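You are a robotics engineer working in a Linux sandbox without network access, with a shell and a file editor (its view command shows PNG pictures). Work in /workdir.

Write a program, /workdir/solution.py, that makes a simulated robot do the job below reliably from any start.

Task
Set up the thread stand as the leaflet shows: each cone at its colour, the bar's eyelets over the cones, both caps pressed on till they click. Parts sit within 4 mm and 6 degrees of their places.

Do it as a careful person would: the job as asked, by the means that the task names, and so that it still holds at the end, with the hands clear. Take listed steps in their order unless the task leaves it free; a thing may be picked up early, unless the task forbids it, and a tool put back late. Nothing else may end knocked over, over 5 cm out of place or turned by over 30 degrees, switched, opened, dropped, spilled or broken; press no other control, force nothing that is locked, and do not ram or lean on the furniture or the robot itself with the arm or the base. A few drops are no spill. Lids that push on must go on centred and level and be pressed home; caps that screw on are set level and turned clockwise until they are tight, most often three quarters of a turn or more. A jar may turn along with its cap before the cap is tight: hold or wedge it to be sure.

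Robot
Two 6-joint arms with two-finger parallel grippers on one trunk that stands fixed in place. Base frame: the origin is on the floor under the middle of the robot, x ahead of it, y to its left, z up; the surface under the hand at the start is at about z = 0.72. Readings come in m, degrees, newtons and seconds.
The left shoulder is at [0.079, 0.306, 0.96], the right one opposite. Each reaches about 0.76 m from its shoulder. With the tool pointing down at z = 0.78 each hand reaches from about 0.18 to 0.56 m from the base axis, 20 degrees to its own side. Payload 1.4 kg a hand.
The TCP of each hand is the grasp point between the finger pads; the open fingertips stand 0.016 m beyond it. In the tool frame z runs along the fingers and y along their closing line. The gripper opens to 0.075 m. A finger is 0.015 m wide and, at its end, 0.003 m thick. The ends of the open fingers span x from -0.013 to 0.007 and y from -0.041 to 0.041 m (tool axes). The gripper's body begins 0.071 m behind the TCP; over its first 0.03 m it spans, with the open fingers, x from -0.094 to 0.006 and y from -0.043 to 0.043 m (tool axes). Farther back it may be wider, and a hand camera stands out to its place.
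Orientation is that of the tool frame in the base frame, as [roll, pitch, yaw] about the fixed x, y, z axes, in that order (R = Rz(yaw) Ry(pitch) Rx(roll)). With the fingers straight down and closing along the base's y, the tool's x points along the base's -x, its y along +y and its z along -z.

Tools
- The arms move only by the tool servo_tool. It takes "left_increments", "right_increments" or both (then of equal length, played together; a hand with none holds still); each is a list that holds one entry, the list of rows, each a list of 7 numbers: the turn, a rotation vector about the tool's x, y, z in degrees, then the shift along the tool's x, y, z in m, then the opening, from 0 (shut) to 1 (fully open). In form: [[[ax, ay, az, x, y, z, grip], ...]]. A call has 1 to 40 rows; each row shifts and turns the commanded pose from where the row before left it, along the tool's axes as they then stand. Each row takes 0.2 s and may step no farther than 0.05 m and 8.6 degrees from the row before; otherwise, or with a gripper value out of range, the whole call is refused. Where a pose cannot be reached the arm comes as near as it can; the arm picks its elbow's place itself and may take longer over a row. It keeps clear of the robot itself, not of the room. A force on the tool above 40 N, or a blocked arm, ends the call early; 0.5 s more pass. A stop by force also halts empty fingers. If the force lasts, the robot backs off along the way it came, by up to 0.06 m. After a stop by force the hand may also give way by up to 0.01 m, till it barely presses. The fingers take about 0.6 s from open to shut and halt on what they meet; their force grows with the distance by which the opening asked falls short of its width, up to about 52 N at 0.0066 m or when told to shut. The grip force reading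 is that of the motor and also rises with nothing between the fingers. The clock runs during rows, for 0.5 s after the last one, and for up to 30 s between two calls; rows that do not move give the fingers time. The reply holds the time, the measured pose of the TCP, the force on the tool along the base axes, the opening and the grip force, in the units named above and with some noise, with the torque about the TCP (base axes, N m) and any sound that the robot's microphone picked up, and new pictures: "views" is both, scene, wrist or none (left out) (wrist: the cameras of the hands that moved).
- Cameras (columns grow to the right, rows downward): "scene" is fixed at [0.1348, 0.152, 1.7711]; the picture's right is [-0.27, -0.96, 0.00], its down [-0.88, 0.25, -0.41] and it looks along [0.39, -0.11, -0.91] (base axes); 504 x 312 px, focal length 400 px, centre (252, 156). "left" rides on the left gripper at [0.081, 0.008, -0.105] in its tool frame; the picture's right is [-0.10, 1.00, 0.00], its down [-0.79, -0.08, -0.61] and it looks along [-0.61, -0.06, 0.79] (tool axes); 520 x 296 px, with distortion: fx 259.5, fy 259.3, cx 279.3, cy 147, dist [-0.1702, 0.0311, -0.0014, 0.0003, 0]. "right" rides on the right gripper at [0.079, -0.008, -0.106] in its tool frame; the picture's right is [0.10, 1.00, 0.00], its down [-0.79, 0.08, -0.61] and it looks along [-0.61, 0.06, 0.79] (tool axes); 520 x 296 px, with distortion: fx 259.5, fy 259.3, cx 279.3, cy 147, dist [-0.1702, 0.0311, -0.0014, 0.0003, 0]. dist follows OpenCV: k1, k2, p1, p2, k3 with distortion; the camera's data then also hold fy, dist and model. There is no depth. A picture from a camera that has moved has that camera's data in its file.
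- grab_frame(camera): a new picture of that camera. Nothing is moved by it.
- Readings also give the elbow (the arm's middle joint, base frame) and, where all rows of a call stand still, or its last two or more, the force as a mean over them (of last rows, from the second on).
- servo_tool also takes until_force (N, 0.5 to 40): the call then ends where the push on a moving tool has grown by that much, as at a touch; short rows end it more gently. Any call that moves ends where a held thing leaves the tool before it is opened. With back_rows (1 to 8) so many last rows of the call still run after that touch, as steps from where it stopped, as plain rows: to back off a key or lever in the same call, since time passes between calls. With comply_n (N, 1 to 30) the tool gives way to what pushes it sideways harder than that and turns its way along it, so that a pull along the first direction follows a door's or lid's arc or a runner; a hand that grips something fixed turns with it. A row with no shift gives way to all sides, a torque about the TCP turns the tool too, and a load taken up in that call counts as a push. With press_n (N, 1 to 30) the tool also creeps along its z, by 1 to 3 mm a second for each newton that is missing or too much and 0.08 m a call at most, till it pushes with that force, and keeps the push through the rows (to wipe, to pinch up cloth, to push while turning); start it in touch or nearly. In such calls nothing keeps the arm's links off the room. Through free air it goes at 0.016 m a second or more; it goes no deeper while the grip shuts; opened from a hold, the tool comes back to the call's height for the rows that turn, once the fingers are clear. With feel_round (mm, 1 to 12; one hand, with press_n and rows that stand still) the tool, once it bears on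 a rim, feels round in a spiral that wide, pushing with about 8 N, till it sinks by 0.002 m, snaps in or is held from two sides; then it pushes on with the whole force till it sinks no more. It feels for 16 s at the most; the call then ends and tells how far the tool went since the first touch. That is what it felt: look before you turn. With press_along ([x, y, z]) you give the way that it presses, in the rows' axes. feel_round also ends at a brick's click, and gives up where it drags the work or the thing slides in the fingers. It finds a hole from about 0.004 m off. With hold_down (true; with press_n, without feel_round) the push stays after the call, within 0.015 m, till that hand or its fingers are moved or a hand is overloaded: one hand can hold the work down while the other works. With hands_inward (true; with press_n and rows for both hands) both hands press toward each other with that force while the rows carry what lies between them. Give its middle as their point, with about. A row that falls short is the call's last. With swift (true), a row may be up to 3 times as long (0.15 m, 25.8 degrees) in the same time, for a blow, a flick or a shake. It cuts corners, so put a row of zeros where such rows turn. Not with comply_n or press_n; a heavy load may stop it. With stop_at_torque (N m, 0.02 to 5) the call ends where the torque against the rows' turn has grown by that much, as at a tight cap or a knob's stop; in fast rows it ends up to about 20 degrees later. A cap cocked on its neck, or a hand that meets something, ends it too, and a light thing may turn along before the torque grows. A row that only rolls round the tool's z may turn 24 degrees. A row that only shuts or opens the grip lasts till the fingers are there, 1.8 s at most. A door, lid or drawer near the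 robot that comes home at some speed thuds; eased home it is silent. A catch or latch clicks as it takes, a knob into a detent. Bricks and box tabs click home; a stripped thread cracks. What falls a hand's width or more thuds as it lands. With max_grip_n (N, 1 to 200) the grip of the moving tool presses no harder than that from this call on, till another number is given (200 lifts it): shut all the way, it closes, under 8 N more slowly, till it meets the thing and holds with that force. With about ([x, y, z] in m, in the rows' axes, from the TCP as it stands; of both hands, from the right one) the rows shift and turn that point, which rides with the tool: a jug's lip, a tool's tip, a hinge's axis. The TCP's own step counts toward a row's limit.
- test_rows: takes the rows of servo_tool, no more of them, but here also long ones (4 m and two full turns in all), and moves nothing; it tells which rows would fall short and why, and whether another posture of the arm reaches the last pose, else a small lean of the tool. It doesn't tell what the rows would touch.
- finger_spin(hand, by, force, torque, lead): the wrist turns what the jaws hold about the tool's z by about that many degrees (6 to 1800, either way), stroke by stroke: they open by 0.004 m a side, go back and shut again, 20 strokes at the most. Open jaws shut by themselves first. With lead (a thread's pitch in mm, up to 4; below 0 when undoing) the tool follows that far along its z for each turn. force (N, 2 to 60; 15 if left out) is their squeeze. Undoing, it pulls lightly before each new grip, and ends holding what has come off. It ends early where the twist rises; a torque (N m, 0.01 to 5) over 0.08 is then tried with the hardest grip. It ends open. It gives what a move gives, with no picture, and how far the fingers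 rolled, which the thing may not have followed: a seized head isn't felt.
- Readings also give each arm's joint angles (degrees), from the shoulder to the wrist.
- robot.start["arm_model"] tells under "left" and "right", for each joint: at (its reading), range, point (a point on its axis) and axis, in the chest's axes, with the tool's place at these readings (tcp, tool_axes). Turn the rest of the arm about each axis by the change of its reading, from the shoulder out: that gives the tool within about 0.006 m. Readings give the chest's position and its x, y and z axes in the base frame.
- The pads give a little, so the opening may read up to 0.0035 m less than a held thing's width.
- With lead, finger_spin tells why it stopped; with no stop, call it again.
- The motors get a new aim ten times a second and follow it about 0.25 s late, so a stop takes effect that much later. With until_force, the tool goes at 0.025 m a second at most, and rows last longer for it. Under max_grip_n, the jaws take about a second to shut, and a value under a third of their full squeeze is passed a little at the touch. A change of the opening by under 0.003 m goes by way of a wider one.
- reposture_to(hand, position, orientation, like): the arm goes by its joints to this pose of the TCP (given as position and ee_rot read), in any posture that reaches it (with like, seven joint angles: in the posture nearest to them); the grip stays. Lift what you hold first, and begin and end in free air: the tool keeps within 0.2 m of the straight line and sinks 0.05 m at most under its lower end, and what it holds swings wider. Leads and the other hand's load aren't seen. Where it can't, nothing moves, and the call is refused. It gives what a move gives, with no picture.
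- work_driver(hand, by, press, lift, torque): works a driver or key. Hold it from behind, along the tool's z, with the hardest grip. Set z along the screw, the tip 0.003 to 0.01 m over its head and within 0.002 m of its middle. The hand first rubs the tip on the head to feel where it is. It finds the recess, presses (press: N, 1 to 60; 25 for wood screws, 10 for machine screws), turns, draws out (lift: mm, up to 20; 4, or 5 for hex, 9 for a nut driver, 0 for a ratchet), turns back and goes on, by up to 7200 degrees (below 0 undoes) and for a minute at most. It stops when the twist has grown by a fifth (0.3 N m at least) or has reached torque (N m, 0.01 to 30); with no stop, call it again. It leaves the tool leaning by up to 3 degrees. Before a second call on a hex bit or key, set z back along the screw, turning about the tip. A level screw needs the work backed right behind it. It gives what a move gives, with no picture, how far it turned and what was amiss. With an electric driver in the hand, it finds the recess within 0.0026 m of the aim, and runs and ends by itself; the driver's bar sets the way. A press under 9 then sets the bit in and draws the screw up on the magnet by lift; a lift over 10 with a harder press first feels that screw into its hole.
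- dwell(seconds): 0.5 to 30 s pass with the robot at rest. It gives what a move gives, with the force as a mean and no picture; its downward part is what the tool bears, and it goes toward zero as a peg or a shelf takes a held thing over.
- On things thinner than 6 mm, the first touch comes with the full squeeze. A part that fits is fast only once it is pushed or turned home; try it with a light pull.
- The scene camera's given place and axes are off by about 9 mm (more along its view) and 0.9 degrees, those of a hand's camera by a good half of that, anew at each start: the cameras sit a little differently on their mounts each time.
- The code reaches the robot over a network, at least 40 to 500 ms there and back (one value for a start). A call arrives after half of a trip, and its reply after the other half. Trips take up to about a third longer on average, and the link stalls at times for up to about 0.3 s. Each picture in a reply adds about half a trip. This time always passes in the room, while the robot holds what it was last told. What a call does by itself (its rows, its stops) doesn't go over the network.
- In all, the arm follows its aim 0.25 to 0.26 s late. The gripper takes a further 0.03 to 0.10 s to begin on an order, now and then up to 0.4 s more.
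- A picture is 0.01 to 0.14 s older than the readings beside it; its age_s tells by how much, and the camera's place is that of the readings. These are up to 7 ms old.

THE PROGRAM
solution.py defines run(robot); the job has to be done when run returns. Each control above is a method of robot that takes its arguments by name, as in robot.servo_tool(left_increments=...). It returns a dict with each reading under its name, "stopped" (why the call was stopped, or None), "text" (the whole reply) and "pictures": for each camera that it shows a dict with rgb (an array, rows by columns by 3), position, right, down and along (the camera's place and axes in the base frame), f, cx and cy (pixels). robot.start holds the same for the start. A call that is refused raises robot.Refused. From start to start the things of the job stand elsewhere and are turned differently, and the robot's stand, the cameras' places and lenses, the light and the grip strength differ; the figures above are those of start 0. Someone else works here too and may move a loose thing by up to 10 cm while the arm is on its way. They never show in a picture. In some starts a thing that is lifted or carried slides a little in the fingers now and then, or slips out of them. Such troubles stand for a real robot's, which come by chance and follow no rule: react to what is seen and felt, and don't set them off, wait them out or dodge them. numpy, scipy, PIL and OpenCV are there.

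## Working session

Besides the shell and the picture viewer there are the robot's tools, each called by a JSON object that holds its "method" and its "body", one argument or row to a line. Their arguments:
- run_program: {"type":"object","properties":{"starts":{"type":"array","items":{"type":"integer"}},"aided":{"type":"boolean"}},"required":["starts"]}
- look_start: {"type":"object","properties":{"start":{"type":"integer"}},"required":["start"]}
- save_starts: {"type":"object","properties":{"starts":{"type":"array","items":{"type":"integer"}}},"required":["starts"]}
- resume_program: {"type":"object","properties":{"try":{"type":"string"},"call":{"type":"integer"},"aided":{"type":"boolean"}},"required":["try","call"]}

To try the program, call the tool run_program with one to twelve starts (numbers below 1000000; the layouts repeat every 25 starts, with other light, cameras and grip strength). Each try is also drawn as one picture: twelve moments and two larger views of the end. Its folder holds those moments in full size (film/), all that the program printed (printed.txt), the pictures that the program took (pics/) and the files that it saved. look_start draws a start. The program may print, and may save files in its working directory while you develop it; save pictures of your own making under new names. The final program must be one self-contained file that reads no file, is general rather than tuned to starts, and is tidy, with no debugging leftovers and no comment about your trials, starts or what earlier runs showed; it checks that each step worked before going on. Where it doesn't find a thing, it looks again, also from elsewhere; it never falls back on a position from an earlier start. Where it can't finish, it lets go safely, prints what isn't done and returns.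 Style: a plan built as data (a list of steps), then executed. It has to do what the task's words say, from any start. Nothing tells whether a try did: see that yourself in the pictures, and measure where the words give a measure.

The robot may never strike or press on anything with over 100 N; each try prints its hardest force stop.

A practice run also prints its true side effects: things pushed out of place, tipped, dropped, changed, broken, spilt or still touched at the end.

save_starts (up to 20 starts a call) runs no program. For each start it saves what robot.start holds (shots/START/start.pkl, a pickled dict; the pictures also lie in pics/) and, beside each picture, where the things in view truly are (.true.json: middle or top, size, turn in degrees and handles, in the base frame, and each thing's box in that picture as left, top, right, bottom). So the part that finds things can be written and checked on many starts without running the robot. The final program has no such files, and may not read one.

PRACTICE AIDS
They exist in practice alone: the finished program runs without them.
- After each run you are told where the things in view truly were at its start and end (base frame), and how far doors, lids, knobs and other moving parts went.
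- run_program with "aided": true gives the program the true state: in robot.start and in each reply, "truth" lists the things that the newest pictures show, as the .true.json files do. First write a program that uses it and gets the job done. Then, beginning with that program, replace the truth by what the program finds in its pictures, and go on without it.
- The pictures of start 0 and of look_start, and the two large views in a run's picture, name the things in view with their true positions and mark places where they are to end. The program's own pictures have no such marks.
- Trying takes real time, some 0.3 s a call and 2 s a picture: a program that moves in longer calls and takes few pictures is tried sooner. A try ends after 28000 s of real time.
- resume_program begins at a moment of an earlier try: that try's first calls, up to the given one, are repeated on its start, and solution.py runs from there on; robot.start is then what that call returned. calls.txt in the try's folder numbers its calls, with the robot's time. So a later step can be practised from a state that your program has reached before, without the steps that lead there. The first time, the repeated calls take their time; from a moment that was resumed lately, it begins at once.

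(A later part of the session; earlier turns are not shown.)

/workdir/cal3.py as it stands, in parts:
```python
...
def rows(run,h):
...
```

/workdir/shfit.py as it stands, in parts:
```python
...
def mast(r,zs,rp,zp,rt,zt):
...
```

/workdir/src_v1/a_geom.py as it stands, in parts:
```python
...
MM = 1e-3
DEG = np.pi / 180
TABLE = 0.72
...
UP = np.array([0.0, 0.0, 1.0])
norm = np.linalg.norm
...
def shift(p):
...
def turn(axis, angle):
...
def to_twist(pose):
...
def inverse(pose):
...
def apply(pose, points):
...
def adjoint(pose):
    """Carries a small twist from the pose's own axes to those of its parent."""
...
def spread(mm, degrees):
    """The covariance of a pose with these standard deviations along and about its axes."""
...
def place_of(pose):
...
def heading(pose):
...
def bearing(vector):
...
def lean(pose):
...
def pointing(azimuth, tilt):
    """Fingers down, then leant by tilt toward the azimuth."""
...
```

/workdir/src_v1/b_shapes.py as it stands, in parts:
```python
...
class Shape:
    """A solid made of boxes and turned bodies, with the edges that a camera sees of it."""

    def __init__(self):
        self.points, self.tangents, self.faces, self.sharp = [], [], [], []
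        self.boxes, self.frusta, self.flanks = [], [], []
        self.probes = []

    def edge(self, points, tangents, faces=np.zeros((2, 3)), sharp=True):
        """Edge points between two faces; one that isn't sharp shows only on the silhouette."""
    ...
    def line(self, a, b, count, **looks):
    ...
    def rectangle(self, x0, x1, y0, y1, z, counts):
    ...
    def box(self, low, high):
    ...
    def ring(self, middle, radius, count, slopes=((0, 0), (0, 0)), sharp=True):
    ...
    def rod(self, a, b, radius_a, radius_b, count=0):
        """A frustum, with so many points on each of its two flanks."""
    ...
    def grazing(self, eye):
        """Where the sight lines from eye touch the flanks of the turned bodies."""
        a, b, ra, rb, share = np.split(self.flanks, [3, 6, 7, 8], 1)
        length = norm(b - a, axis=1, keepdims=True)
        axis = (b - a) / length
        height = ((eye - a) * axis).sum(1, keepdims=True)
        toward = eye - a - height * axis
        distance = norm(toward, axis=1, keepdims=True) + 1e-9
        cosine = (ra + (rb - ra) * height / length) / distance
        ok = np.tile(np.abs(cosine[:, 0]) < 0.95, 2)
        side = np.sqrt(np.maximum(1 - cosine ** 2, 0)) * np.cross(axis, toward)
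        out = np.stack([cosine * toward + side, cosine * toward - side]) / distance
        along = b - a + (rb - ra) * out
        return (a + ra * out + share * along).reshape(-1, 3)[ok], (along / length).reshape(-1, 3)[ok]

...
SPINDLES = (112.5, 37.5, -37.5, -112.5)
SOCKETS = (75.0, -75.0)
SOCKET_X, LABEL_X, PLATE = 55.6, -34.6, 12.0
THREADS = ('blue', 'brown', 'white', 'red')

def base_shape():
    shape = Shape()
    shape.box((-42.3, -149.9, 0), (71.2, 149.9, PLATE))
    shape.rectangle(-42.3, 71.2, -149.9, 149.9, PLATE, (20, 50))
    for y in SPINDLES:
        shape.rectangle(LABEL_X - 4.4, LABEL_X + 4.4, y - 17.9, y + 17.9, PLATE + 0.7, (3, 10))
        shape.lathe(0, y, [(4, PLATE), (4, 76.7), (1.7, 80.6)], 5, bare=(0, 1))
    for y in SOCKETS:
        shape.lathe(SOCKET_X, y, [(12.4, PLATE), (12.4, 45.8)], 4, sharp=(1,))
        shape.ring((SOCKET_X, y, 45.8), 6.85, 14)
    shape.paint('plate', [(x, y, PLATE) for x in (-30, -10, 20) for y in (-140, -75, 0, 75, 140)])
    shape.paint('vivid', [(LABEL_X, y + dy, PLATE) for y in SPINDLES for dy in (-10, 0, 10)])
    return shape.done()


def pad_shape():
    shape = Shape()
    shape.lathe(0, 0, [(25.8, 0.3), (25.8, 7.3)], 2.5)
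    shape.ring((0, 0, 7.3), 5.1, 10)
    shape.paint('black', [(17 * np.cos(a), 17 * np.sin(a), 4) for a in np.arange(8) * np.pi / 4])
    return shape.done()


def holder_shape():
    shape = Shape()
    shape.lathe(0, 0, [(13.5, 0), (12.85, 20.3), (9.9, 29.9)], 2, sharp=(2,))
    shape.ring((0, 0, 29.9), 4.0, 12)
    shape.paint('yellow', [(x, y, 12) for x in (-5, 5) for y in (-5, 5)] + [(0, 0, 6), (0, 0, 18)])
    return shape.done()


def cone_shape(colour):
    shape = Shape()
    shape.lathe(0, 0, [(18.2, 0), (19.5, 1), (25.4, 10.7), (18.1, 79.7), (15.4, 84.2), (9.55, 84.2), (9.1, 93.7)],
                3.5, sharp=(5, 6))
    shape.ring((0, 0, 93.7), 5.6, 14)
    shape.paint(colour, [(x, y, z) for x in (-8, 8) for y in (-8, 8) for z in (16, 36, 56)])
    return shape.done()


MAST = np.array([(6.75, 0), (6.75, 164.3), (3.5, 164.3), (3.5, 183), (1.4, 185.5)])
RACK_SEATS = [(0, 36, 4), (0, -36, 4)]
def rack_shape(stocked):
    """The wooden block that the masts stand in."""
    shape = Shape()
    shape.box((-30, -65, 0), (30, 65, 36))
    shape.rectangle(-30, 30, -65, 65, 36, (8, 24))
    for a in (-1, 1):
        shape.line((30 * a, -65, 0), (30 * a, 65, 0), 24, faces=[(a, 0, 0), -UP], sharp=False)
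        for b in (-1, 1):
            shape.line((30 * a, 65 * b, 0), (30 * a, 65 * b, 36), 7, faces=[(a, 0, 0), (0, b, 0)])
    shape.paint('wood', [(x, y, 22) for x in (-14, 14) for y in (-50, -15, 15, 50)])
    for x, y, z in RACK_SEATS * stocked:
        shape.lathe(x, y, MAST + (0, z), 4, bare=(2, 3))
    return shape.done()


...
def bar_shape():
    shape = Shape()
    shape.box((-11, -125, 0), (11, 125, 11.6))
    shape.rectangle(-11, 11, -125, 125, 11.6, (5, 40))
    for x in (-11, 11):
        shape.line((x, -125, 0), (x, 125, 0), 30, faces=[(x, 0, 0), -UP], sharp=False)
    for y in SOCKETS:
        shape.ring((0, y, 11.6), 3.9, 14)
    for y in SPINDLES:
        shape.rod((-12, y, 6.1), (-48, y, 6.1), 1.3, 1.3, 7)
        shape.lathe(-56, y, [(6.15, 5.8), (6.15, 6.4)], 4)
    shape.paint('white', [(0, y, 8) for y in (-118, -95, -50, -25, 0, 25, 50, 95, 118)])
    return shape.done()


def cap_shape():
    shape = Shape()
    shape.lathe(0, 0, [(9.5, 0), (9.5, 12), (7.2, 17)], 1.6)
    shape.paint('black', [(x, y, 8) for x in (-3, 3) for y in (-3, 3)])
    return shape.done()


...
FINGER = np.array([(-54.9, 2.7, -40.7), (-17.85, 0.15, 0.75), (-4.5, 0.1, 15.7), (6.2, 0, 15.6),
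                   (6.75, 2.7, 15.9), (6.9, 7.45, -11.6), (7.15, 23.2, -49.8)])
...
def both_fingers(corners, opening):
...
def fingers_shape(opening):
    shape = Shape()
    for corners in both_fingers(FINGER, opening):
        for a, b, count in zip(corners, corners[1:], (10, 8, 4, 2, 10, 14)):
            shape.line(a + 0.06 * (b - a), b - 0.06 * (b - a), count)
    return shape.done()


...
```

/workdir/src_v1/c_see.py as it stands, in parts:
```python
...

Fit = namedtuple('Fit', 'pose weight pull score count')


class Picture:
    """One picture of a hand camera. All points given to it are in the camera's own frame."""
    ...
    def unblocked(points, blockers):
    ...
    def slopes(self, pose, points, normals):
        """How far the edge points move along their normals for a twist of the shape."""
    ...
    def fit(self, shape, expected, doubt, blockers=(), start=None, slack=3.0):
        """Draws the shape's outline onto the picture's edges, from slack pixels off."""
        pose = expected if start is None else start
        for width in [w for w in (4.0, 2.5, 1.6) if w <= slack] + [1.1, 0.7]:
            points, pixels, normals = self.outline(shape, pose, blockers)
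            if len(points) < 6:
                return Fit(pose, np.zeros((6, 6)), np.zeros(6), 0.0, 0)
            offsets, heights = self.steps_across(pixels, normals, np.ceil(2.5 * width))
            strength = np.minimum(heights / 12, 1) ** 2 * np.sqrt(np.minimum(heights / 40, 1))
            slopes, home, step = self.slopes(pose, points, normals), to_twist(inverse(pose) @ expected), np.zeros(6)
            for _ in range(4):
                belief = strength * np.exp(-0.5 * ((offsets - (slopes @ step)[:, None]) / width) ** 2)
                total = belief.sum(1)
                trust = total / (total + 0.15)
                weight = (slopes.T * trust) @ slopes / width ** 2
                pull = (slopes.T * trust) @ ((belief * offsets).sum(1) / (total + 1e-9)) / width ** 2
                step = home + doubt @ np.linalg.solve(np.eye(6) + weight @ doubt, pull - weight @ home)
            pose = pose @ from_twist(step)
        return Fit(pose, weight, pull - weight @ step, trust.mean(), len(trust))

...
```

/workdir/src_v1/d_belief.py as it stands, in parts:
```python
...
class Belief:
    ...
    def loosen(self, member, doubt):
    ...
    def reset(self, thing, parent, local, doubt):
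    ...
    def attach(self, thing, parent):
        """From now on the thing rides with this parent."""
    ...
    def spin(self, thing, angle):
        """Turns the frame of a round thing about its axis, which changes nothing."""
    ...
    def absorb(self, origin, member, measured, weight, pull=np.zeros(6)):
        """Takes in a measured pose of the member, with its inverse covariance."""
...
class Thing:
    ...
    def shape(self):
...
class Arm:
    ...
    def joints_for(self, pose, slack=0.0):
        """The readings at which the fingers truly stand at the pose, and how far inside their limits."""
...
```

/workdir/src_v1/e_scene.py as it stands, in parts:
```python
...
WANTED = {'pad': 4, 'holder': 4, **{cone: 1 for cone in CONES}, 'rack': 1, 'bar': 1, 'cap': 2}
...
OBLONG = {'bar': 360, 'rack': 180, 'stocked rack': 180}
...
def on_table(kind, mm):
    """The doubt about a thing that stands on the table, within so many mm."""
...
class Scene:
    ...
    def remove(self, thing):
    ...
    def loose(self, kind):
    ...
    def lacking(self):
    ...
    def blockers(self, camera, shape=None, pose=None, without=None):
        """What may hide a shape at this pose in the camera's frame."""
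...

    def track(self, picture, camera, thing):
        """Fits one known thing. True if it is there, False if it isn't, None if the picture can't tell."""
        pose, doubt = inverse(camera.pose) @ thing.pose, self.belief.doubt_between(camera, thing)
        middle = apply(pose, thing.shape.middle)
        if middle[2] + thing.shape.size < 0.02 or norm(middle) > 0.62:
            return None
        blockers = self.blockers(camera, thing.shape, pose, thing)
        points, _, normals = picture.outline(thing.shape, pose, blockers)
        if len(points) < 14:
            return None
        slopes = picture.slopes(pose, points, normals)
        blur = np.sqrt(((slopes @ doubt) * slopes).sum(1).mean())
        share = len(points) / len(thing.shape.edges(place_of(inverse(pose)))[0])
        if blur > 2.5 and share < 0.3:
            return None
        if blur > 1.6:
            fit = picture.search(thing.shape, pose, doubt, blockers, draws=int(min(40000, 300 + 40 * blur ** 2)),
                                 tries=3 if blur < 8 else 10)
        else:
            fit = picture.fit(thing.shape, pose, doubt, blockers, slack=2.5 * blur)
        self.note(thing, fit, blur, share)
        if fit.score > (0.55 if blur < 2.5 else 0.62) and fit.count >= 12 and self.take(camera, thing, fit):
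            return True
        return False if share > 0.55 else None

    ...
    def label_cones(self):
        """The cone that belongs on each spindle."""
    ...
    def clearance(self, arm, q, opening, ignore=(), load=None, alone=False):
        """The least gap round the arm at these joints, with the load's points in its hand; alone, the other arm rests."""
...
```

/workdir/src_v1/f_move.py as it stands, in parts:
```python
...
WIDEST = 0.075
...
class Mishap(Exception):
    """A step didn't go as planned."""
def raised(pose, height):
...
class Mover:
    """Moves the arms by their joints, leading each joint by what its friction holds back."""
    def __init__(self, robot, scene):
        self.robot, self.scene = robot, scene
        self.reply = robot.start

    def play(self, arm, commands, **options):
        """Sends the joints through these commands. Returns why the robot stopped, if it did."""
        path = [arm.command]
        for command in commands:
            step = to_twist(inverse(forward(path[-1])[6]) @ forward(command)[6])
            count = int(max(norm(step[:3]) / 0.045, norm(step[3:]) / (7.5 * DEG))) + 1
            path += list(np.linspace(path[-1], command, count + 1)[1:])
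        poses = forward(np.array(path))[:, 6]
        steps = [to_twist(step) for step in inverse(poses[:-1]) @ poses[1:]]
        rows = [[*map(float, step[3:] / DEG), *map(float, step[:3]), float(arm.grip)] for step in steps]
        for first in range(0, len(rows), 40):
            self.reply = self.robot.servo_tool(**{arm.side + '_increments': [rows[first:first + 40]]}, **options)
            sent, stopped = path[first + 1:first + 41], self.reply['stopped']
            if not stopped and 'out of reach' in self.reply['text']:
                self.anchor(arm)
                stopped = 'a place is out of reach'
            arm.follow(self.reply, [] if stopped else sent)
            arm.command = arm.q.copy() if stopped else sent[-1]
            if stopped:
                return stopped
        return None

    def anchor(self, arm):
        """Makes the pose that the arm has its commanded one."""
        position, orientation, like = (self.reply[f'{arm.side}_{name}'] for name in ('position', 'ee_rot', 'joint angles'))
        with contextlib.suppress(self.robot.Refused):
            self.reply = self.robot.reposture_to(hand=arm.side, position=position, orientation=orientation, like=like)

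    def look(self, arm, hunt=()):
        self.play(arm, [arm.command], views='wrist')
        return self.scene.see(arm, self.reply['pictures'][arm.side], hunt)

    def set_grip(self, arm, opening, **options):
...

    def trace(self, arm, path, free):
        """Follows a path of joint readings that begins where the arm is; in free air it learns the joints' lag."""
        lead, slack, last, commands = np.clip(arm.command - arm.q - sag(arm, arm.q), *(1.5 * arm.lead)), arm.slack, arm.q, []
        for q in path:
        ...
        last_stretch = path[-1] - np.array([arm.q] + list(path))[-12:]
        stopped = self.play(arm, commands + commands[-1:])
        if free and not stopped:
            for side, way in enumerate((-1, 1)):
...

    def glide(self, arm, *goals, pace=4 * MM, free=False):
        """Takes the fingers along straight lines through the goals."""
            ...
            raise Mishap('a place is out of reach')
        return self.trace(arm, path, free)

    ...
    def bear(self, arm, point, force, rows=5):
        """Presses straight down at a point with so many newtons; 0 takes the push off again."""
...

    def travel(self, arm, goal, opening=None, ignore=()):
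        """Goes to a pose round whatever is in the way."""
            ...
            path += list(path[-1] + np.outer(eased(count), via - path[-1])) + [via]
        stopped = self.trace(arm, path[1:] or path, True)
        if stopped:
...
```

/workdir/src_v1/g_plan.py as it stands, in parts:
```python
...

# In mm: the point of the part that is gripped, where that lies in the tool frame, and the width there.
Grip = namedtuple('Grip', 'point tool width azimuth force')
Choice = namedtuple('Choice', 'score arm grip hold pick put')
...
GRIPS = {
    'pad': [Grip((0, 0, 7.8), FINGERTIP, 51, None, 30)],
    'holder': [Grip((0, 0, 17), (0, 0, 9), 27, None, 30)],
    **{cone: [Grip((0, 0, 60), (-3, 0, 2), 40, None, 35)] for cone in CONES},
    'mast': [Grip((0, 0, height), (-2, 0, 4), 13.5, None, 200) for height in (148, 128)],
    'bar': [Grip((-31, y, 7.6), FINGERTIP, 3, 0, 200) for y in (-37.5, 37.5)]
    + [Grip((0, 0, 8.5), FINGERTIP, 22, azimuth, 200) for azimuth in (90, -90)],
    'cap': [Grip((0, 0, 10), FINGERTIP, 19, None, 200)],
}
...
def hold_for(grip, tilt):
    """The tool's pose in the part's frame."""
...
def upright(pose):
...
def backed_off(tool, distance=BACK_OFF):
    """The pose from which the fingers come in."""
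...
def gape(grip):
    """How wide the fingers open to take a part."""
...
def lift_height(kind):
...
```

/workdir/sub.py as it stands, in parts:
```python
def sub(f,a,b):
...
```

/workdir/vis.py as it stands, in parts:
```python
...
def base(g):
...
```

```bash
cd /workdir && python - <<'E'
from sub import sub
# ---- shapes
f='b_shapes.py'
sub(f,'''    """A solid made of boxes and turned bodies, with the edges that a camera sees of it."""''','''    """A solid made of boxes and turned bodies, with the edges that a camera sees of it, running anticlockwise."""''')
sub(f,"(along / length).reshape(-1, 3)[ok]","(along / length * [[[1]], [[-1]]]).reshape(-1, 3)[ok]")
sub(f,"SOCKET_X, LABEL_X, PLATE = 55.6, -34.6, 12.0\n","SOCKET_X, LABEL_X = 55.7, -34.8\nPLATE, PAD, SOCKET_TOP, SPINDLE_TOP = 14.0, 8.0, 46.8, 81.6\nSHOULDER, MAST_TOP, BAR = 164.6, 185.6, 11.8\n")
sub(f,"""    shape.box((-42.3, -149.9, 0), (71.2, 149.9, PLATE))
    shape.rectangle(-42.3, 71.2, -149.9, 149.9, PLATE, (20, 50))
""","""    shape.box((-42.2, -149.7, 0), (71, 149.7, PLATE - 0.6))
    shape.rectangle(-42.2, 71, -149.7, 149.7, PLATE - 0.6, (20, 50))
""")
sub(f,"y + 17.9, PLATE + 0.7, (3, 10))","y + 17.9, PLATE + 0.1, (3, 10))")
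sub(f,"[(4, PLATE), (4, 76.7), (1.7, 80.6)]","[(4, PLATE), (4, 78.3), (1.7, SPINDLE_TOP)]")
sub(f,"[(12.4, PLATE), (12.4, 45.8)]","[(12.4, PLATE), (12.4, SOCKET_TOP)]")
sub(f,"(SOCKET_X, y, 45.8), 6.85","(SOCKET_X, y, SOCKET_TOP), 6.85")
sub(f,"shape.ring((0, 0, 7.3), 5.1, 10)","shape.ring((0, 0, 7.3), 5.6, 10)")
sub(f,"[(25.8, 0.3), (25.8, 7.3)]","[(25.8, 0.1), (25.8, 7.4)]")
sub(f,"shape.ring((0, 0, 7.3), 5.6, 10)","shape.ring((0, 0, 7.4), 5.6, 10)")
sub(f,"[(13.5, 0), (12.85, 20.3), (9.9, 29.9)]","[(13.45, 0), (12.8, 21.6), (9.8, 29.9)]")
sub(f,"shape.ring((0, 0, 29.9), 4.0, 12)","shape.ring((0, 0, 29.9), 4.3, 12)")
sub(f,"[(18.2, 0), (19.5, 1), (25.4, 10.7), (18.1, 79.7), (15.4, 84.2), (9.55, 84.2), (9.1, 93.7)],\n                3.5, sharp=(5, 6))","[(18.3, 0), (25.4, 10.8), (18, 80.6), (14.7, 84.4), (9.6, 84.4), (8.95, 93.8)], 3.5, sharp=(4, 5))")
sub(f,"shape.ring((0, 0, 93.7), 5.6, 14)","shape.ring((0, 0, 93.8), 5.8, 14)")
sub(f,"[(6.75, 0), (6.75, 164.3), (3.5, 164.3), (3.5, 183), (1.4, 185.5)]","[(6.85, 0), (6.85, SHOULDER), (3.4, SHOULDER), (3.4, 183), (1.4, MAST_TOP)]")
sub(f,"shape.line((30 * a, -65, 0), (30 * a, 65, 0), 24,","shape.line((30 * a, -65 * a, 0), (30 * a, 65 * a, 0), 24,")
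sub(f,"""    for x in (-11, 11):
        shape.line((x, -125, 0), (x, 125, 0), 30, faces=[(x, 0, 0), -UP], sharp=False)""","""    for a in (-1, 1):
        shape.line((11 * a, -125 * a, 0), (11 * a, 125 * a, 0), 30, faces=[(a, 0, 0), -UP], sharp=False)""")
sub(f,"shape.ring((0, y, 11.6), 3.9, 14)","shape.ring((0, y, 11.6), 4.05, 14)")
sub(f,"shape.rod((-12, y, 6.1), (-48, y, 6.1), 1.3, 1.3, 7)","shape.rod((-12, y, 6.2), (-48, y, 6.2), 1.1, 1.1, 7)")
sub(f,"[(6.15, 5.8), (6.15, 6.4)]","[(5.9, 5.85), (5.9, 6.55)]")
sub(f,"[(9.5, 0), (9.5, 12), (7.2, 17)]","[(9.6, 0), (9.7, 11), (8.6, 14.3), (5.5, 16)]")
sub(f,"""    for corners in both_fingers(FINGER, opening):
        for a, b, count in zip(corners, corners[1:], (10, 8, 4, 2, 10, 14)):
            shape.line(a + 0.06 * (b - a), b - 0.06 * (b - a), count)""","""    for corners, way in zip(both_fingers(FINGER, opening), (1, -1)):
        for a, b, count in zip(corners, corners[1:], (10, 8, 4, 2, 10, 14)):
            shape.line(*[a + 0.06 * (b - a), b - 0.06 * (b - a)][::way], count)""")
# ---- fit with swell
f='c_see.py'
sub(f,"""                weight = (slopes.T * trust) @ slopes / width ** 2
                pull = (slopes.T * trust) @ ((belief * offsets).sum(1) / (total + 1e-9)) / width ** 2
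""","""                swelling = trust @ slopes / (trust.sum() + (width / SWELL) ** 2)
                weighted = (slopes - swelling).T * trust / width ** 2
                weight, pull = weighted @ slopes, weighted @ ((belief * offsets).sum(1) / (total + 1e-9))
""")
sub(f,"Fit = namedtuple('Fit', 'pose weight pull score count')\n","Fit = namedtuple('Fit', 'pose weight pull score count')\nSWELL = 0.3  # pixels by which blur may move a whole outline out or in\n")
# ---- moving
f='f_move.py'
sub(f,'''    def play(self, arm, commands, **options):
        """Sends the joints through these commands. Returns why the robot stopped, if it did."""
''','''    def play(self, arm, commands, snap=False, **options):
        """Sends the joints through these commands, with a picture at the end if asked. Returns why it stopped early."""
''')
sub(f,"""            self.reply = self.robot.servo_tool(**{arm.side + '_increments': [rows[first:first + 40]]}, **options)
""","""            options['views'] = 'wrist' if snap and first + 40 >= len(rows) else 'none'
            self.reply = self.robot.servo_tool(**{arm.side + '_increments': [rows[first:first + 40]]}, **options)
            self.unseen = arm if options['views'] == 'wrist' and not self.reply['stopped'] else None
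""")
sub(f,"        self.reply = robot.start\n","        self.reply = robot.start\n        self.unseen = None\n")
sub(f,"""        self.play(arm, [arm.command], views='wrist')
""","""        \"\"\"Takes in the picture that the last move ended with, or else a new one.\"\"\"
        if self.unseen is not arm:
            self.play(arm, [arm.command], snap=True)
        self.unseen = None
""")
sub(f,"        with contextlib.suppress(self.robot.Refused):\n","        self.unseen = None\n        with contextlib.suppress(self.robot.Refused):\n")
sub(f,"def trace(self, arm, path, free):","def trace(self, arm, path, free, snap):")
sub(f,"self.play(arm, commands + commands[-1:])","self.play(arm, commands + commands[-1:], snap)")
sub(f,"def glide(self, arm, *goals, pace=4 * MM, free=False):","def glide(self, arm, *goals, pace=6 * MM, free=False, snap=False):")
sub(f,"return self.trace(arm, path, free)","return self.trace(arm, path, free, snap)")
sub(f,"def travel(self, arm, goal, opening=None, ignore=()):","def travel(self, arm, goal, opening=None, ignore=(), snap=True):")
sub(f,"self.trace(arm, path[1:] or path, True)","self.trace(arm, path[1:] or path, True, snap)")
# ---- viewpoints
s=open('src/g_plan.py').read()
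s+='''

def viewpoint(scene, arm, points, worth):
    """The pose from which the arm's camera sees the points best; worth rates a view's azimuth, dip and distance."""
    target = points.mean(0)
    swerve, dip, distance = (a.ravel() for a in np.meshgrid(
        np.arange(-90, 91, 10) * DEG, np.arange(15, 76, 10) * DEG, (0.22, 0.27, 0.33, 0.4, 0.48)))
    azimuth = bearing(target - place_of(arm.root)) + swerve
    eyes = target - distance[:, None] * pointing(azimuth, np.pi / 2 - dip)[:, :3, 2]
    tools = shift(eyes) @ pointing(azimuth, 70 * DEG - dip) @ shift(-place_of(arm.camera.local))
    q, room = arm.joints_for(tools)
    values = worth(azimuth, dip, distance) * (1 - 0.1 * np.abs(swerve)) * (room > 6 * DEG)
    best, best_value = None, 0
    for i in np.argsort(-values):
        if values[i] <= best_value:
            break
        if scene.clearance(arm, q[i:i + 1], WIDEST)[0] > 0.025:
            value = values[i] * scene.in_sight(arm, eyes[i], points).mean()
            if value > best_value:
                best, best_value = tools[i], value
    return best
'''
open('src/g_plan.py','w').write(s)
sub('e_scene.py','''    def track(self, picture''','''    def in_sight(self, arm, eye, points):
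        """Which of the points the arm's camera would see from there."""
        back = shift(-eye) @ arm.camera.pose
        return Picture.unblocked(points - eye, [(shape, back @ pose, 0) for shape, pose, _ in self.blockers(arm.camera)])

    def track(self, picture''')
E
cat > src/h_job.py <<'E'


# ---------------------------------------------------------------- the job

# A step brings a part to its seat. Heights in mm, over what carries the part: of the seat, and of the tip or rim
# that the part has to pass. It is aimed to within so many mm.
Step = namedtuple('Step', 'part index height tip within')

PLAN = [
    [Step('pad', i, PLATE, SPINDLE_TOP, 1.8) for i in range(4)],
    [Step('holder', i, PLATE + PAD, SPINDLE_TOP, 1.5) for i in range(4)],
    [Step('cone', i, PLATE + PAD, SPINDLE_TOP, 3.0) for i in (3, 2, 1, 0)],
    [Step('mast', i, PLATE, SOCKET_TOP, 1.0) for i in (0, 1)],
    [Step('bar', 0, SHOULDER, MAST_TOP, 1.8)],
    [Step('cap', i, SHOULDER + BAR, MAST_TOP, 1.4) for i in (0, 1)],
]

# Where the hands go to look round: x, y, z, azimuth and tilt.
VIEWS = {
    'right': [(0.36, -0.13, 0.97, 30, 0), (0.40, -0.04, 0.93, 25, 5), (0.46, -0.30, 0.92, 0, 10),
              (0.33, -0.33, 0.94, -25, 0), (0.33, -0.29, 0.97, 0, -5)],
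    'left': [(0.36, 0.15, 0.99, -25, 0), (0.42, 0.15, 0.98, 25, 25), (0.42, 0.30, 0.99, 5, 20),
             (0.30, 0.33, 0.98, 20, 5), (0.31, 0.29, 1.02, 0, 0)],
}
MORE_VIEWS = {
    'right': [(0.52, -0.36, 0.90, -12, 25), (0.52, -0.28, 0.90, 8, 25), (0.40, -0.37, 0.90, 12, 0),
              (0.27, -0.2, 0.92, 0, -10), (0.30, -0.02, 0.95, 15, -10)],
    'left': [(0.48, 0.33, 0.98, -10, 20), (0.27, 0.2, 0.98, 0, -10), (0.38, 0.36, 0.98, -20, 0)],
}
HOVER = 5 * MM
PRESSES = (10, 16, 22, 28, 34)


def view_pose(view):
    return shift(view[:3]) @ pointing(view[3] * DEG, view[4] * DEG)


def entry(step):
    return (step.tip - step.height) * MM


def circle(middle, radius):
    angles = np.arange(8) * np.pi / 4
    return middle + radius * np.c_[np.cos(angles), np.sin(angles), 0 * angles]


class Job:
    def __init__(self, robot):
        self.scene = Scene(robot.start)
        self.mover = Mover(robot, self.scene)
        self.seated = {}
        self.surveyed = False

    def say(self, *words):
        pass

    def checkpoint(self):
        pass

    # -------- looking round

    def park(self, arm):
        if norm(place_of(arm.pose) - place_of(arm.rest[6])) > 0.08:
            self.mover.travel(arm, arm.rest[6], snap=False)

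    def tour(self, arm, views, enough=lambda: False):
        self.park(self.scene.other(arm))
        for view in views:
            if enough():
                return
            try:
                self.mover.travel(arm, view_pose(view), WIDEST)
            except Mishap:
                continue
            self.mover.look(arm, WANTED)
            self.say('view', view, self.scene.lacking())

    def survey(self):
        for arm in self.scene.arms:
            self.tour(arm, VIEWS[arm.side])
        self.search_on()
        self.surveyed = True

    def search_on(self):
        for arm in self.scene.arms:
            if self.scene.lacking():
                self.tour(arm, MORE_VIEWS[arm.side], lambda: not self.scene.lacking())

    # -------- seats

    def kind_for(self, step):
        return self.scene.label_cones()[step.index] if step.part == 'cone' else step.part

    def carrier(self, step):
        """The thing that the part rides on, and the part's pose on it."""
        masts = [self.seated.get(('mast', i)) for i in range(2)]
        if step.part == 'cap':
            return masts[step.index], shift(step.height * MM * UP)
        if step.part == 'bar':
            a, b = (apply(inverse(self.scene.base.pose) @ mast.pose, step.tip * MM * UP) for mast in masts)
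            return self.scene.base, shift((a + b) / 2 - entry(step) * UP) @ turn(Z, bearing(a - b) - np.pi / 2)
        x, y = (SOCKET_X, SOCKETS[step.index]) if step.part == 'mast' else (0, SPINDLES[step.index])
        return self.scene.base, shift(np.array([x, y, step.height]) * MM)

    def seat(self, step):
        carrier, local = self.carrier(step)
        return carrier.pose @ local

    def offsets(self, step, thing):
        """Where the part's openings are, from the tips that they have to meet."""
        holes = np.array([(0, y, 0) for y in (SOCKETS if step.part == 'bar' else (0,))]) * MM
        return apply(thing.pose, holes) - apply(self.seat(step), holes + entry(step) * UP)

    def tool_for(self, arm, step, offset):
        """The tool's pose that holds the part upright, at this offset from the tips."""
        seat, thing = self.seat(step), arm.held
        goal = shift(apply(seat, entry(step) * UP) + offset)
        return goal @ turn(Z, heading(seat if step.part == 'bar' else thing.pose)) @ inverse(thing.local)

    # -------- taking and leaving

    def sight(self, arm, thing):
        """Looks at a part that is about to be taken; it may have been moved meanwhile."""
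        if self.mover.look(arm).get(thing):
            return
        if thing in self.scene.things:
            self.scene.belief.loosen(thing, on_table(thing.kind, 5))
            if self.mover.look(arm).get(thing):
                return
        if thing in self.scene.things and thing.parent is None:
            self.scene.remove(thing)
        raise Mishap(f'the {thing.kind} is not where it was')

    def pick(self, thing, choice):
        arm, mover, belief, grip = choice.arm, self.mover, self.scene.belief, choice.grip
        yaw = heading(choice.pick) - (heading(thing.pose) if thing.kind in OBLONG else 0)

        def grasp():
            if thing.kind in OBLONG:
                return upright(thing.pose) @ turn(Z, yaw) @ choice.hold
            return shift(place_of(thing.pose) + grip.point[2] * MM * (thing.pose[:3, 2] - UP)) @ turn(Z, yaw) @ choice.hold

        self.park(self.scene.other(arm))
        mover.travel(arm, backed_off(grasp()), gape(grip))
        self.sight(arm, thing)
        trim = np.zeros(3)
        for attempt in range(5):
            goal = shift(trim) @ grasp()
            mover.glide(arm, *[backed_off(goal, 0.015)] * (attempt > 0), goal, free=thing.kind != 'pad')
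            off = place_of(arm.pose) - place_of(grasp())
            self.say('grasp off', off / MM)
            if norm(off[:2]) < 2.8 * MM and -grip.leeway[0] < off[2] / MM < grip.leeway[1]:
                break
            trim -= 0.6 * off
        if norm(off) > 6 * MM:
            mover.glide(arm, backed_off(arm.pose))
            raise Mishap(f'the fingers did not get round the {thing.kind}')
        mover.set_grip(arm, 0, max_grip_n=grip.force)
        self.say('opening', arm.opening / MM)
        if not self.gripping(arm, grip):
            mover.set_grip(arm, gape(grip))
            belief.loosen(thing, on_table(thing.kind, 4))
            mover.glide(arm, backed_off(arm.pose))
            raise Mishap(f'the fingers missed the {thing.kind}')
        if thing.kind not in OBLONG:
            belief.spin(thing, yaw - heading(thing.pose))
        self.centre(arm, thing, grip)
        belief.attach(thing, arm)
        belief.loosen(thing, self.play_in_hand(grip, 0.3, 0.6))
        arm.held, arm.hold = thing, grip
        stopped = mover.glide(arm, raised(arm.pose, lift_height(thing.kind)))
        if stopped or not self.gripping(arm, grip):
            raise Mishap(f'the {thing.kind} has slipped')

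    def centre(self, arm, thing, grip):
        """The closing fingers have drawn the part to their middle."""
        belief = self.scene.belief
        point = np.array(grip.point) * MM
        belief.loosen(thing, self.play_in_hand(grip, np.array([0.6, 3, 0.1]), np.array([1, 0.3, 2])))
        local = inverse(arm.pose) @ thing.pose
        across = local[1, :3]
        slope = np.r_[across, np.cross(point, across)]
        belief.absorb(arm, thing, shift((0, -apply(local, point)[1], 0)) @ local, np.outer(slope, slope) / (0.5 * MM) ** 2)

    @staticmethod
    def play_in_hand(grip, mm, degrees):
        """A doubt about a part's pose, given along and about the grip's own level axes."""
        carry = adjoint(shift(np.array(grip.point) * MM) @ turn(Z, (grip.azimuth or 0) * DEG))
        return carry @ spread(mm, degrees * np.array([1, 1, grip.azimuth is not None])) @ carry.T

    @staticmethod
    def gripping(arm, grip):
        return max(grip.width - 7, 0.15 * grip.width) < arm.opening / MM < grip.width + 5

    def check_hold(self, arm):
        """Looks at the part in the hand, which may have slid or dropped out."""
        thing = arm.held
        for mm, degrees in ((0.15, 0.2), (2.5, 5), (6, 12)):
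            self.scene.belief.loosen(thing, self.play_in_hand(arm.hold, mm * np.array([0.7, 0.1, 1]),
                                                              degrees * np.array([0.2, 1, 0.2])))
            verdict = self.mover.look(arm).get(thing)
            if not self.gripping(arm, arm.hold):
                break
            if verdict is not False:
                self.say('held', verdict, to_twist(inverse(hold_for(arm.hold, np.arccos(-arm.pose[2, 2]))) @ inverse(thing.local)) * UNITS)
                return
        raise Mishap(f'the {thing.kind} has slipped')

    def let_go(self, arm, parent):
        self.scene.belief.attach(arm.held, parent)
        arm.held = None
        self.mover.set_grip(arm, arm.opening + 0.012)
        self.mover.glide(arm, backed_off(arm.pose, 0.035), snap=True)

    def lower(self, arm, goal):
        """Takes the held part down to a pose. Returns how far over it the part stays."""
        thing = arm.held
        for _ in range(3):
            before = place_of(thing.pose)[2]
            self.mover.glide(arm, goal @ inverse(thing.local))
            left = place_of(thing.pose)[2] - place_of(goal)[2]
            self.say('lower', (place_of(thing.pose) - place_of(goal)) / MM)
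            if left < 3 * MM or before - place_of(thing.pose)[2] < 0.5 * MM:
                break
        return left

    def put_down(self, arm, spot):
        """Sets the held part down on the table."""
        thing = arm.held
        self.mover.travel(arm, raised(spot, 0.025) @ inverse(thing.local))
        self.check_hold(arm)
        self.lower(arm, raised(spot, -MM))
        self.let_go(arm, None)
        self.scene.belief.reset(thing, None, shift((*place_of(thing.pose)[:2], TABLE)) @ turn(Z, heading(thing.pose)),
                                on_table(thing.kind, 2))
        self.mover.look(arm)

    # -------- fitting a part

    def post_watch(self, arm, step):
        """Sends the other hand to where its camera sees the held part's lower end from the side."""
        other, mouth = self.scene.other(arm), apply(self.seat(step), entry(step) * UP)
        points = np.concatenate([circle(mouth + height * UP, 0.015) for height in (-0.012, 0.002)])
        facing = heading(arm.held.pose)
        pose = viewpoint(self.scene, other, points, lambda azimuth, dip, distance:
                         (0.3 + np.abs(np.sin(azimuth - facing))) * np.sqrt(np.cos(dip)) / (distance + 0.1))
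        if pose is None:
            return None
        self.mover.travel(other, pose, WIDEST)
        self.say('watch', place_of(pose), heading(pose) / DEG - 180, norm(place_of(other.camera.pose) - mouth), self.offsets(step, arm.held)[0] / MM)
        self.say('watch', self.mover.look(other).get(arm.held), self.offsets(step, arm.held)[0] / MM)
        return other

    def aim(self, arm, step, aside, watch):
        """Holds the part just over the tips, and aside of them as told."""
        for attempt in range(5):
            goal = self.tool_for(arm, step, aside + self.trim + HOVER * UP)
            low = self.offsets(step, arm.held)[:, 2].min() < HOVER + 6 * MM
            self.mover.glide(arm, *[raised(goal, 10 * MM)] * int(low), goal, pace=4 * MM, free=True)
            if watch:
                self.mover.look(watch)
            off = self.offsets(step, arm.held) - aside - HOVER * UP
            self.trim -= 0.5 * off.mean(0)
            self.say('aim', off[0] / MM, '%.1f deg' % (lean(arm.held.pose) / DEG))
            if norm(off[:, :2], axis=1).max() < (step.within + 0.2 * attempt) * MM and off[:, 2].max() < 4 * MM:
                return

    def engage(self, arm, step, aside):
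        """Goes down over the tips. True if the part has gone on."""
        reach = min(10 * MM, entry(step))
        for _ in range(2):
            self.mover.glide(arm, self.tool_for(arm, step, aside + self.trim - reach * UP), pace=2.5 * MM, snap=True)
            self.check_hold(arm)
            off = self.offsets(step, arm.held)
            self.say('engage', off[0] / MM)
            if off[:, 2].max() < -0.55 * reach:
                return True
            if norm(off[:, :2], axis=1).max() > 5 * MM:
                break
        return False

    def press_home(self, arm):
        """Presses the held part down, harder each time, till it clicks."""
        for force in PRESSES:
            stopped = self.mover.bear(arm, place_of(arm.held.pose), force)
            self.say('press', force, place_of(arm.held.pose) / MM, self.mover.reply[arm.side + '_wrist_force'])
            clicked = 'click' in self.mover.reply['text']
            if clicked or stopped:
                break
        self.mover.bear(arm, place_of(arm.held.pose), 0)
        return clicked

    def fit(self, arm, step, put):
        thing, mover = arm.held, self.mover
        mover.travel(arm, raised(put, entry(step) + 0.018) @ inverse(thing.local))
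        self.check_hold(arm)
        watch = self.post_watch(arm, step) if step.part == 'mast' else None
        self.checkpoint()
        turns, self.trim = np.arange(12) * 2.4, np.zeros(3)
        tries = np.r_[np.zeros((3, 3)), np.c_[np.cos(turns), np.sin(turns), 0 * turns] * np.linspace(1.2, 3.6, 12)[:, None] * MM]
        for aside in tries:
            self.aim(arm, step, aside, watch)
            if self.engage(arm, step, aside):
                break
        else:
            raise Mishap(f'the {thing.kind} does not go on')
        left = self.lower(arm, self.tool_for(arm, step, -(entry(step) + MM) * UP) @ thing.local)
        if step.part == 'cap':
            self.checkpoint()
            self.press_home(arm)
        elif left > 5 * MM:
            mover.bear(arm, place_of(thing.pose), 6)
            mover.bear(arm, place_of(thing.pose), 0)
            self.say('pushed', self.offsets(step, thing)[0] / MM + entry(step) / MM * UP)
        carrier, local = self.carrier(step)
        self.let_go(arm, carrier)
        local = local if step.part == 'bar' else local @ turn(Z, heading(thing.local))
        self.scene.belief.reset(thing, carrier, local, spread(np.array([0.5, 0.5, 3]), np.array([0.7, 0.7, 0.3 * (step.part == 'bar')])))
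        thing.seat = step
        self.seated[step.part, step.index] = thing
        verdict = mover.look(arm).get(thing)
        self.say('seated', verdict, to_twist(inverse(local) @ thing.local) * UNITS)

    # -------- the plan

    def choose(self, steps):
        """The first step that can be done straight away, else one whose part can be brought nearer."""
        for planner in (direct_choice, relay_choice):
            for step in steps:
                things = self.scene.loose(self.kind_for(step))
                found = things and planner(self.scene, things, upright(self.seat(step)), entry(step))
                if found:
                    return step, planner is direct_choice, *found
        raise Mishap('no part for this step is in sight and in reach')

    def advance(self, steps):
        step, direct, choice, thing = self.choose(steps)
        self.say('==', step[:2], direct, choice.arm.side, choice.grip.point, 'score %.2f' % choice.score, 'tilt %.0f' % (np.arccos(-choice.hold[2, 2]) / DEG),
                 place_of(thing.pose), 'az %.0f %.0f' % (heading(choice.pick) / DEG, heading(choice.put) / DEG))
        self.pick(thing, choice)
        if direct:
            self.fit(choice.arm, step, choice.put)
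        else:
            self.put_down(choice.arm, choice.put)

    def work(self):
        if not self.surveyed:
            self.survey()
        for stage in PLAN:
            while steps := [step for step in stage if (step.part, step.index) not in self.seated]:
                self.checkpoint()
                self.advance(steps)
        for arm in self.scene.arms:
            self.park(arm)


UNITS = np.array([1e3] * 3 + [1 / DEG] * 3)


def run(robot):
    Job(robot).work()
E
python - <<'E'
from sub import sub
f='g_plan.py'
sub(f,"""# In mm: the point of the part that is gripped, where that lies in the tool frame, and the width there.
Grip = namedtuple('Grip', 'point tool width azimuth force')""","""# In mm: the point of the part that is gripped, where that lies in the tool frame, the width there, and how much
# lower and higher the fingers may stand. A round part has no azimuth.
Grip = namedtuple('Grip', 'point tool width leeway azimuth force')""")
sub(f,"FINGERTIP, 51, None","FINGERTIP, 51, (3, 0.9), None")
sub(f,"(0, 0, 9), 27, None","(0, 0, 9), 27, (3.5, 2.5), None")
sub(f,"(-3, 0, 2), 40, None","(-3, 0, 2), 40, (4, 4), None")
sub(f,"13.5, None, 200","13.5, (4, 4), None, 200")
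sub(f,"FINGERTIP, 3, 0, 200","FINGERTIP, 3, (3, 1), 0, 200")
sub(f,"FINGERTIP, 22, azimuth","FINGERTIP, 22, (3, 1.5), azimuth")
sub(f,"FINGERTIP, 19, None","FINGERTIP, 19, (1.5, 1.5), None")
E
python build.py
```

```text
(no output)
```

{"method": "run_program", "body": {
  "starts": [26,29]
}}

```text
start 26: the program ran to its end; ended at 750 s after 220 calls; force stops 0; side effects: none; picture: runs/014_start26/film.png
truly, at the start (base frame, m): cone pad middle [0.314, -0.283, 0.724], turned -165.0 degrees; cone holder middle [0.61, -0.313, 0.735], turned -153.0 degrees; thread cone middle [0.489, 0.179, 0.767], turned 3.0 degrees; cone pad middle [0.317, -0.376, 0.724], turned 67.0 degrees; cone holder middle [0.641, -0.376, 0.735], turned -126.0 degrees; thread cone middle [0.35, 0.283, 0.767], turned -146.0 degrees; cone pad middle [0.482, -0.297, 0.724], turned -25.0 degrees; cone holder middle [0.49, -0.229, 0.735], turned -144.0 degrees; thread cone middle [0.353, 0.197, 0.767], turned 22.0 degrees; cone pad middle [0.4, -0.43, 0.724], turned 18.0 degrees; cone holder middle [0.485, -0.375, 0.735], turned 111.0 degrees; thread cone middle [0.497, 0.289, 0.767], turned 177.0 degrees; mast middle [0.582, 0.309, 0.817], turned 3.0 degrees; mast middle [0.586, 0.238, 0.817], turned 3.0 degrees; guide bar middle [0.343, 0.024, 0.726], turned -91.0 degrees; mast cap middle [0.413, -0.351, 0.728], turned -166.0 degrees
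truly, at the end (base frame, m): cone pad middle [0.456, -0.143, 0.738], turned -147.0 degrees; thread cone middle [0.458, 0.084, 0.789], turned -10.0 degrees; cone pad middle [0.458, 0.008, 0.738], turned 120.0 degrees; thread cone middle [0.458, 0.008, 0.789], turned -180.0 degrees; cone pad middle [0.456, 0.082, 0.738], turned 17.0 degrees; thread cone middle [0.456, -0.068, 0.789], turned -2.0 degrees; cone pad middle [0.457, -0.067, 0.738], turned 67.0 degrees; thread cone middle [0.457, -0.144, 0.789], turned 140.0 degrees; mast middle [0.513, 0.045, 0.827], turned -27.0 degrees; mast middle [0.513, -0.105, 0.827], turned -31.0 degrees; guide bar middle [0.488, -0.03, 0.905], turned -90.0 degrees; mast cap middle [0.513, -0.105, 0.92], turned -132.0 degrees; mast cap middle [0.513, 0.044, 0.92], turned 54.0 degrees; iron heat dial middle [0.439, 0.52, 0.94], turned to 0.0 degrees (shut 0.0, open 270.0); iron middle [0.424, 0.519, 0.936], turned 0.0 degrees; mast block middle [0.583, 0.272, 0.738], turned -87.0 degrees
truly, parts that move: iron heat dial turns from 0 (shut) to 270 (open) degrees: 0 at the start, 0 to 0 on the way, 0 at the end

start 29: the program ran to its end; ended at 584 s after 174 calls; force stops 0; side effects: none; picture: runs/014_start29/film.png
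truly, at the start (base frame, m): cone pad middle [0.379, -0.178, 0.724], turned 11.0 degrees; cone holder middle [0.584, -0.249, 0.735], turned 173.0 degrees; thread cone middle [0.496, 0.245, 0.767], turned 80.0 degrees; cone pad middle [0.366, -0.276, 0.724], turned 57.0 degrees; cone holder middle [0.52, -0.345, 0.735], turned -89.0 degrees; thread cone middle [0.466, 0.324, 0.767], turned 12.0 degrees; cone pad middle [0.466, -0.414, 0.724], turned 161.0 degrees; cone holder middle [0.363, -0.348, 0.735], turned 79.0 degrees; thread cone middle [0.377, 0.246, 0.767], turned -77.0 degrees; cone pad middle [0.684, -0.257, 0.724], turned 156.0 degrees; cone holder middle [0.511, -0.238, 0.735], turned -73.0 degrees; thread cone middle [0.51, 0.394, 0.767], turned 90.0 degrees; mast middle [0.61, 0.363, 0.817], turned -3.0 degrees; mast middle [0.606, 0.291, 0.817], turned -3.0 degrees; guide bar middle [0.399, -0.005, 0.726], turned -84.0 degrees; mast cap middle [0.464, -0.181, 0.728], turned 65.0 degrees
truly, at the end (base frame, m): cone pad middle [0.506, 0.057, 0.738], turned 31.0 degrees; thread cone middle [0.507, 0.131, 0.789], turned 61.0 degrees; cone pad middle [0.507, -0.017, 0.738], turned 87.0 degrees; thread cone middle [0.508, 0.057, 0.789], turned -21.0 degrees; cone pad middle [0.507, 0.133, 0.738], turned -126.0 degrees; thread cone middle [0.507, -0.017, 0.789], turned -103.0 degrees; cone pad middle [0.506, -0.092, 0.738], turned 168.0 degrees; thread cone middle [0.507, -0.094, 0.789], turned 30.0 degrees; mast middle [0.563, -0.055, 0.827], turned -45.0 degrees; mast middle [0.563, 0.095, 0.827], turned -24.0 degrees; guide bar middle [0.384, -0.02, 0.726], turned -81.0 degrees; mast cap middle [0.538, -0.394, 0.728], turned -146.0 degrees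; mast cap middle [0.464, -0.181, 0.728], turned 65.0 degrees; thread stand base middle [0.522, 0.02, 0.761], turned -90.0 degrees; thread stand leaflet middle [0.694, 0.02, 0.853], turned -90.0 degrees; iron heat dial middle [0.489, 0.57, 0.94], turned to 0.0 degrees (shut 0.0, open 270.0)
truly, parts that move: iron heat dial turns from 0 (shut) to 270 (open) degrees: 0 at the start, 0 to 0 on the way, 0 at the end
ENDED BY Mishap('stopped in row 10 (right hand): the held thing left the tool; the commanded pose is now the measured one')
```

```bash
cd /workdir; cat runs/014_start26/out.txt | grep -v 'held True' | cut -c1-140 | sed 's/   */ /g' | awk '/cone., 0/{p=1} {if(p||/misses|STOP|TEXT|REFUS/)print}'; echo; cat runs/014_start29/out.txt | cut -c1-140 | sed 's/   */ /g'| awk '/mast., 0/{p=1} {if(p||/misses|STOP|TEXT|REFUS/)print}' | grep -v '^ '
```

```text
136 == ('cone', 0) True left (0, 0, 60) score 2.80 tilt 25 [0.49 0.18 0.72] az -16 -29
138 grasp off [ 2.51 -1.56 1.95]
139 grasp off [0.07 0.64 0.13]
140 opening 42.99999999999999
142 CHECKPOINT t=510 real=710
143 aim [ 0.55 2.05 -1.21] 0.3 deg
144 engage [ 0.64 -1.95 -9.72]
145 lower [0.65 1.11 0.52]
147 seated True [ 0.1 0.89 -0.45 -0.07 0.15 0. ]
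147 CHECKPOINT t=523 real=733
147 == ('mast', 0) True left (0, 0, 148) score 2.80 tilt 50 [0.58 0.31 0.72] az 1 -29
149 grasp off [-0.06 1.35 0.37]
150 opening 12.8
152 CHECKPOINT t=542 real=758
153 aim [-0.3 0.84 -1.41] 0.0 deg
154 engage [-1.16 -0.22 -9.54]
155 lower [-0.25 0.61 0.21]
157 seated True [-0.08 -0.22 -0.05 -0.08 -0.29 -0. ]
157 CHECKPOINT t=555 real=782
157 == ('mast', 1) True left (0, 0, 148) score 2.72 tilt 50 [0.58 0.24 0.72] az -7 -41
159 grasp off [-0.07 -1.24 -1.96]
160 opening 12.8
162 CHECKPOINT t=575 real=809
163 aim [ 2.32 1.3 -1.44] 0.1 deg
164 aim [-1.38 -0.45 -3.43] 0.3 deg
165 aim [-1.12 -0.35 -0.53] 0.3 deg
166 engage [ 1.01 -0.81 -0.95]
167 engage [ 0.15 -0.23 -0.97]
168 aim [0.17 0.83 0.01] 0.4 deg
169 engage [-1.26 0.76 -9.59]
170 lower [-1.03 0.89 0.09]
172 seated True [-0.02 -0.2 -0.26 -0.04 0.18 0. ]
172 CHECKPOINT t=602 real=862
172 == ('bar', 0) True right (0, 0, 8.5) score 2.65 tilt 45 [0.37 0.02 0.72] az -0 1
175 grasp off [1.55 1.38 0.92]
176 opening 21.2
178 CHECKPOINT t=628 real=888
179 aim [1.45 1.17 3.74] 0.4 deg
180 aim [-0.9 -0.88 -4.88] 0.5 deg
181 engage [ 0.06 1.02 -8.25]
182 lower [ 2.06 -0.2 1.58]
184 seated True [ 0.15 0.01 0.18 0.19 -0.52 0.06]
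184 CHECKPOINT t=643 real=915
184 == ('cap', 0) True right (0, 0, 10) score 2.62 tilt 35 [ 0.49 -0.45 0.72] az -19 37
186 grasp off [ 0.89 -0.54 -0.26]
187 opening 18.8
189 CHECKPOINT t=667 real=944
190 aim [-0.67 -0.63 -7.1 ] 0.8 deg
191 engage [ 0.9 -0.12 -4.73]
192 engage [ 0.91 0.25 -6.66]
193 TEXT heard: snap
193 lower [0.57 0.79 1.18]
193 CHECKPOINT t=676 real=963
194 press 10 [513.4 44.35 906.22] [-0.1, -0.3, 11.8]
195 press 16 [512.35 43.41 903.74] [-4.1, -1.7, 16.4]
196 STOPPED stopped in row 6 (right hand): the arm was blocked; the commanded pose is now the measured one
196 press 22 [515.92 46.58 910.49] [1.3, 1.8, 4.2]
199 seated True [-0.06 0.32 1. -0.07 -0.03 -0. ]
199 CHECKPOINT t=688 real=999
199 == ('cap', 1) True right (0, 0, 10) score 2.70 tilt 25 [ 0.42 -0.35 0.72] az -8 23
201 grasp off [-5.82 -2.19 -0.1 ]
202 grasp off [-6.71 -0.87 0.6 ]
203 grasp off [-1.19 -0.7 -0.21]
204 opening 18.9
206 CHECKPOINT t=715 real=1028
207 aim [-1.73 -0.32 -8.12] 0.9 deg
208 aim [-1.42 -2.72 1.57] 1.2 deg
209 aim [-0.56 0.74 -2.82] 1.3 deg
210 engage [ 0.56 0.64 -6.58]
211 lower [ 1.6 -0.16 3.03]
212 TEXT heard: snap
212 lower [-0.3 0.38 1.31]
212 CHECKPOINT t=730 real=1063
213 press 10 [ 514.59 -105.33 907.14] [-1.8, -1.7, 13.3]
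214 press 16 [ 512.56 -106.4 905.19] [-0.1, 0.1, 20.4]
215 press 22 [ 510.63 -107.43 901.32] [1.1, 0.4, 25.0]
216 STOPPED stopped in row 6 (right hand): the arm was blocked; the commanded pose is now the measured one
216 press 28 [ 517.02 -103.89 909.66] [0.0, 0.6, 4.0]
219 seated True [ 0. 0.32 1.25 -0.14 0.01 -0. ]
220 END real=1105

111 misses [('red cone', 0.74, 101, 2.3, 0.81)]
148 == ('mast', 0) True left (0, 0, 148) score 2.80 tilt 50 [0.6 0.29 0.72] az -1 -23
150 grasp off [ 1.04 -1.78 1.47]
151 opening 12.8
153 held True [-2.33 -0.03 0.09 0.42 -0.3 0.05]
153 CHECKPOINT t=520 real=743
154 aim [0.6 0.08 0.37] 0.1 deg
155 held True [-2.51 -0.05 0.24 0.41 -0.33 0.06]
155 engage [-0.46 -0.04 -8.53]
156 lower [-0.05 0.39 0.65]
158 seated True [-0.03 0. -0.11 -0.02 -0.09 -0. ]
158 CHECKPOINT t=532 real=765
158 == ('mast', 1) True left (0, 0, 148) score 2.80 tilt 50 [0.6 0.36 0.72] az 6 -36
160 grasp off [ 1.03 -0.02 0.8 ]
161 opening 12.3
163 held True [-4.09 -0.05 1.69 0.32 -0.47 -0.18]
163 CHECKPOINT t=551 real=794
164 aim [0.86 0.05 0.59] 0.2 deg
165 held True [-4.29 -0.06 1.88 0.27 0.15 -0.12]
165 engage [ 1.84 -1.83 -9.17]
166 lower [ 2.21 -1.08 2.27]
168 seated True [-0.04 -0.22 -0.06 -0.07 0.01 0. ]
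168 CHECKPOINT t=563 real=818
168 == ('bar', 0) True right (-31, -37.5, 7.6) score 2.64 tilt 35 [ 0.42 -0.01 0.72] az 6 0
171 grasp off [-0.68 -0.12 0.01]
172 opening 1.7
174 STOPPED stopped in row 10 (right hand): the held thing left the tool; the commanded pose is now the measured one
Traceback (most recent call last):
<run_path>.Mishap: stopped in row 10 (right hand): the held thing left the tool; the commanded pose is now the measured one
174 END real=839
```

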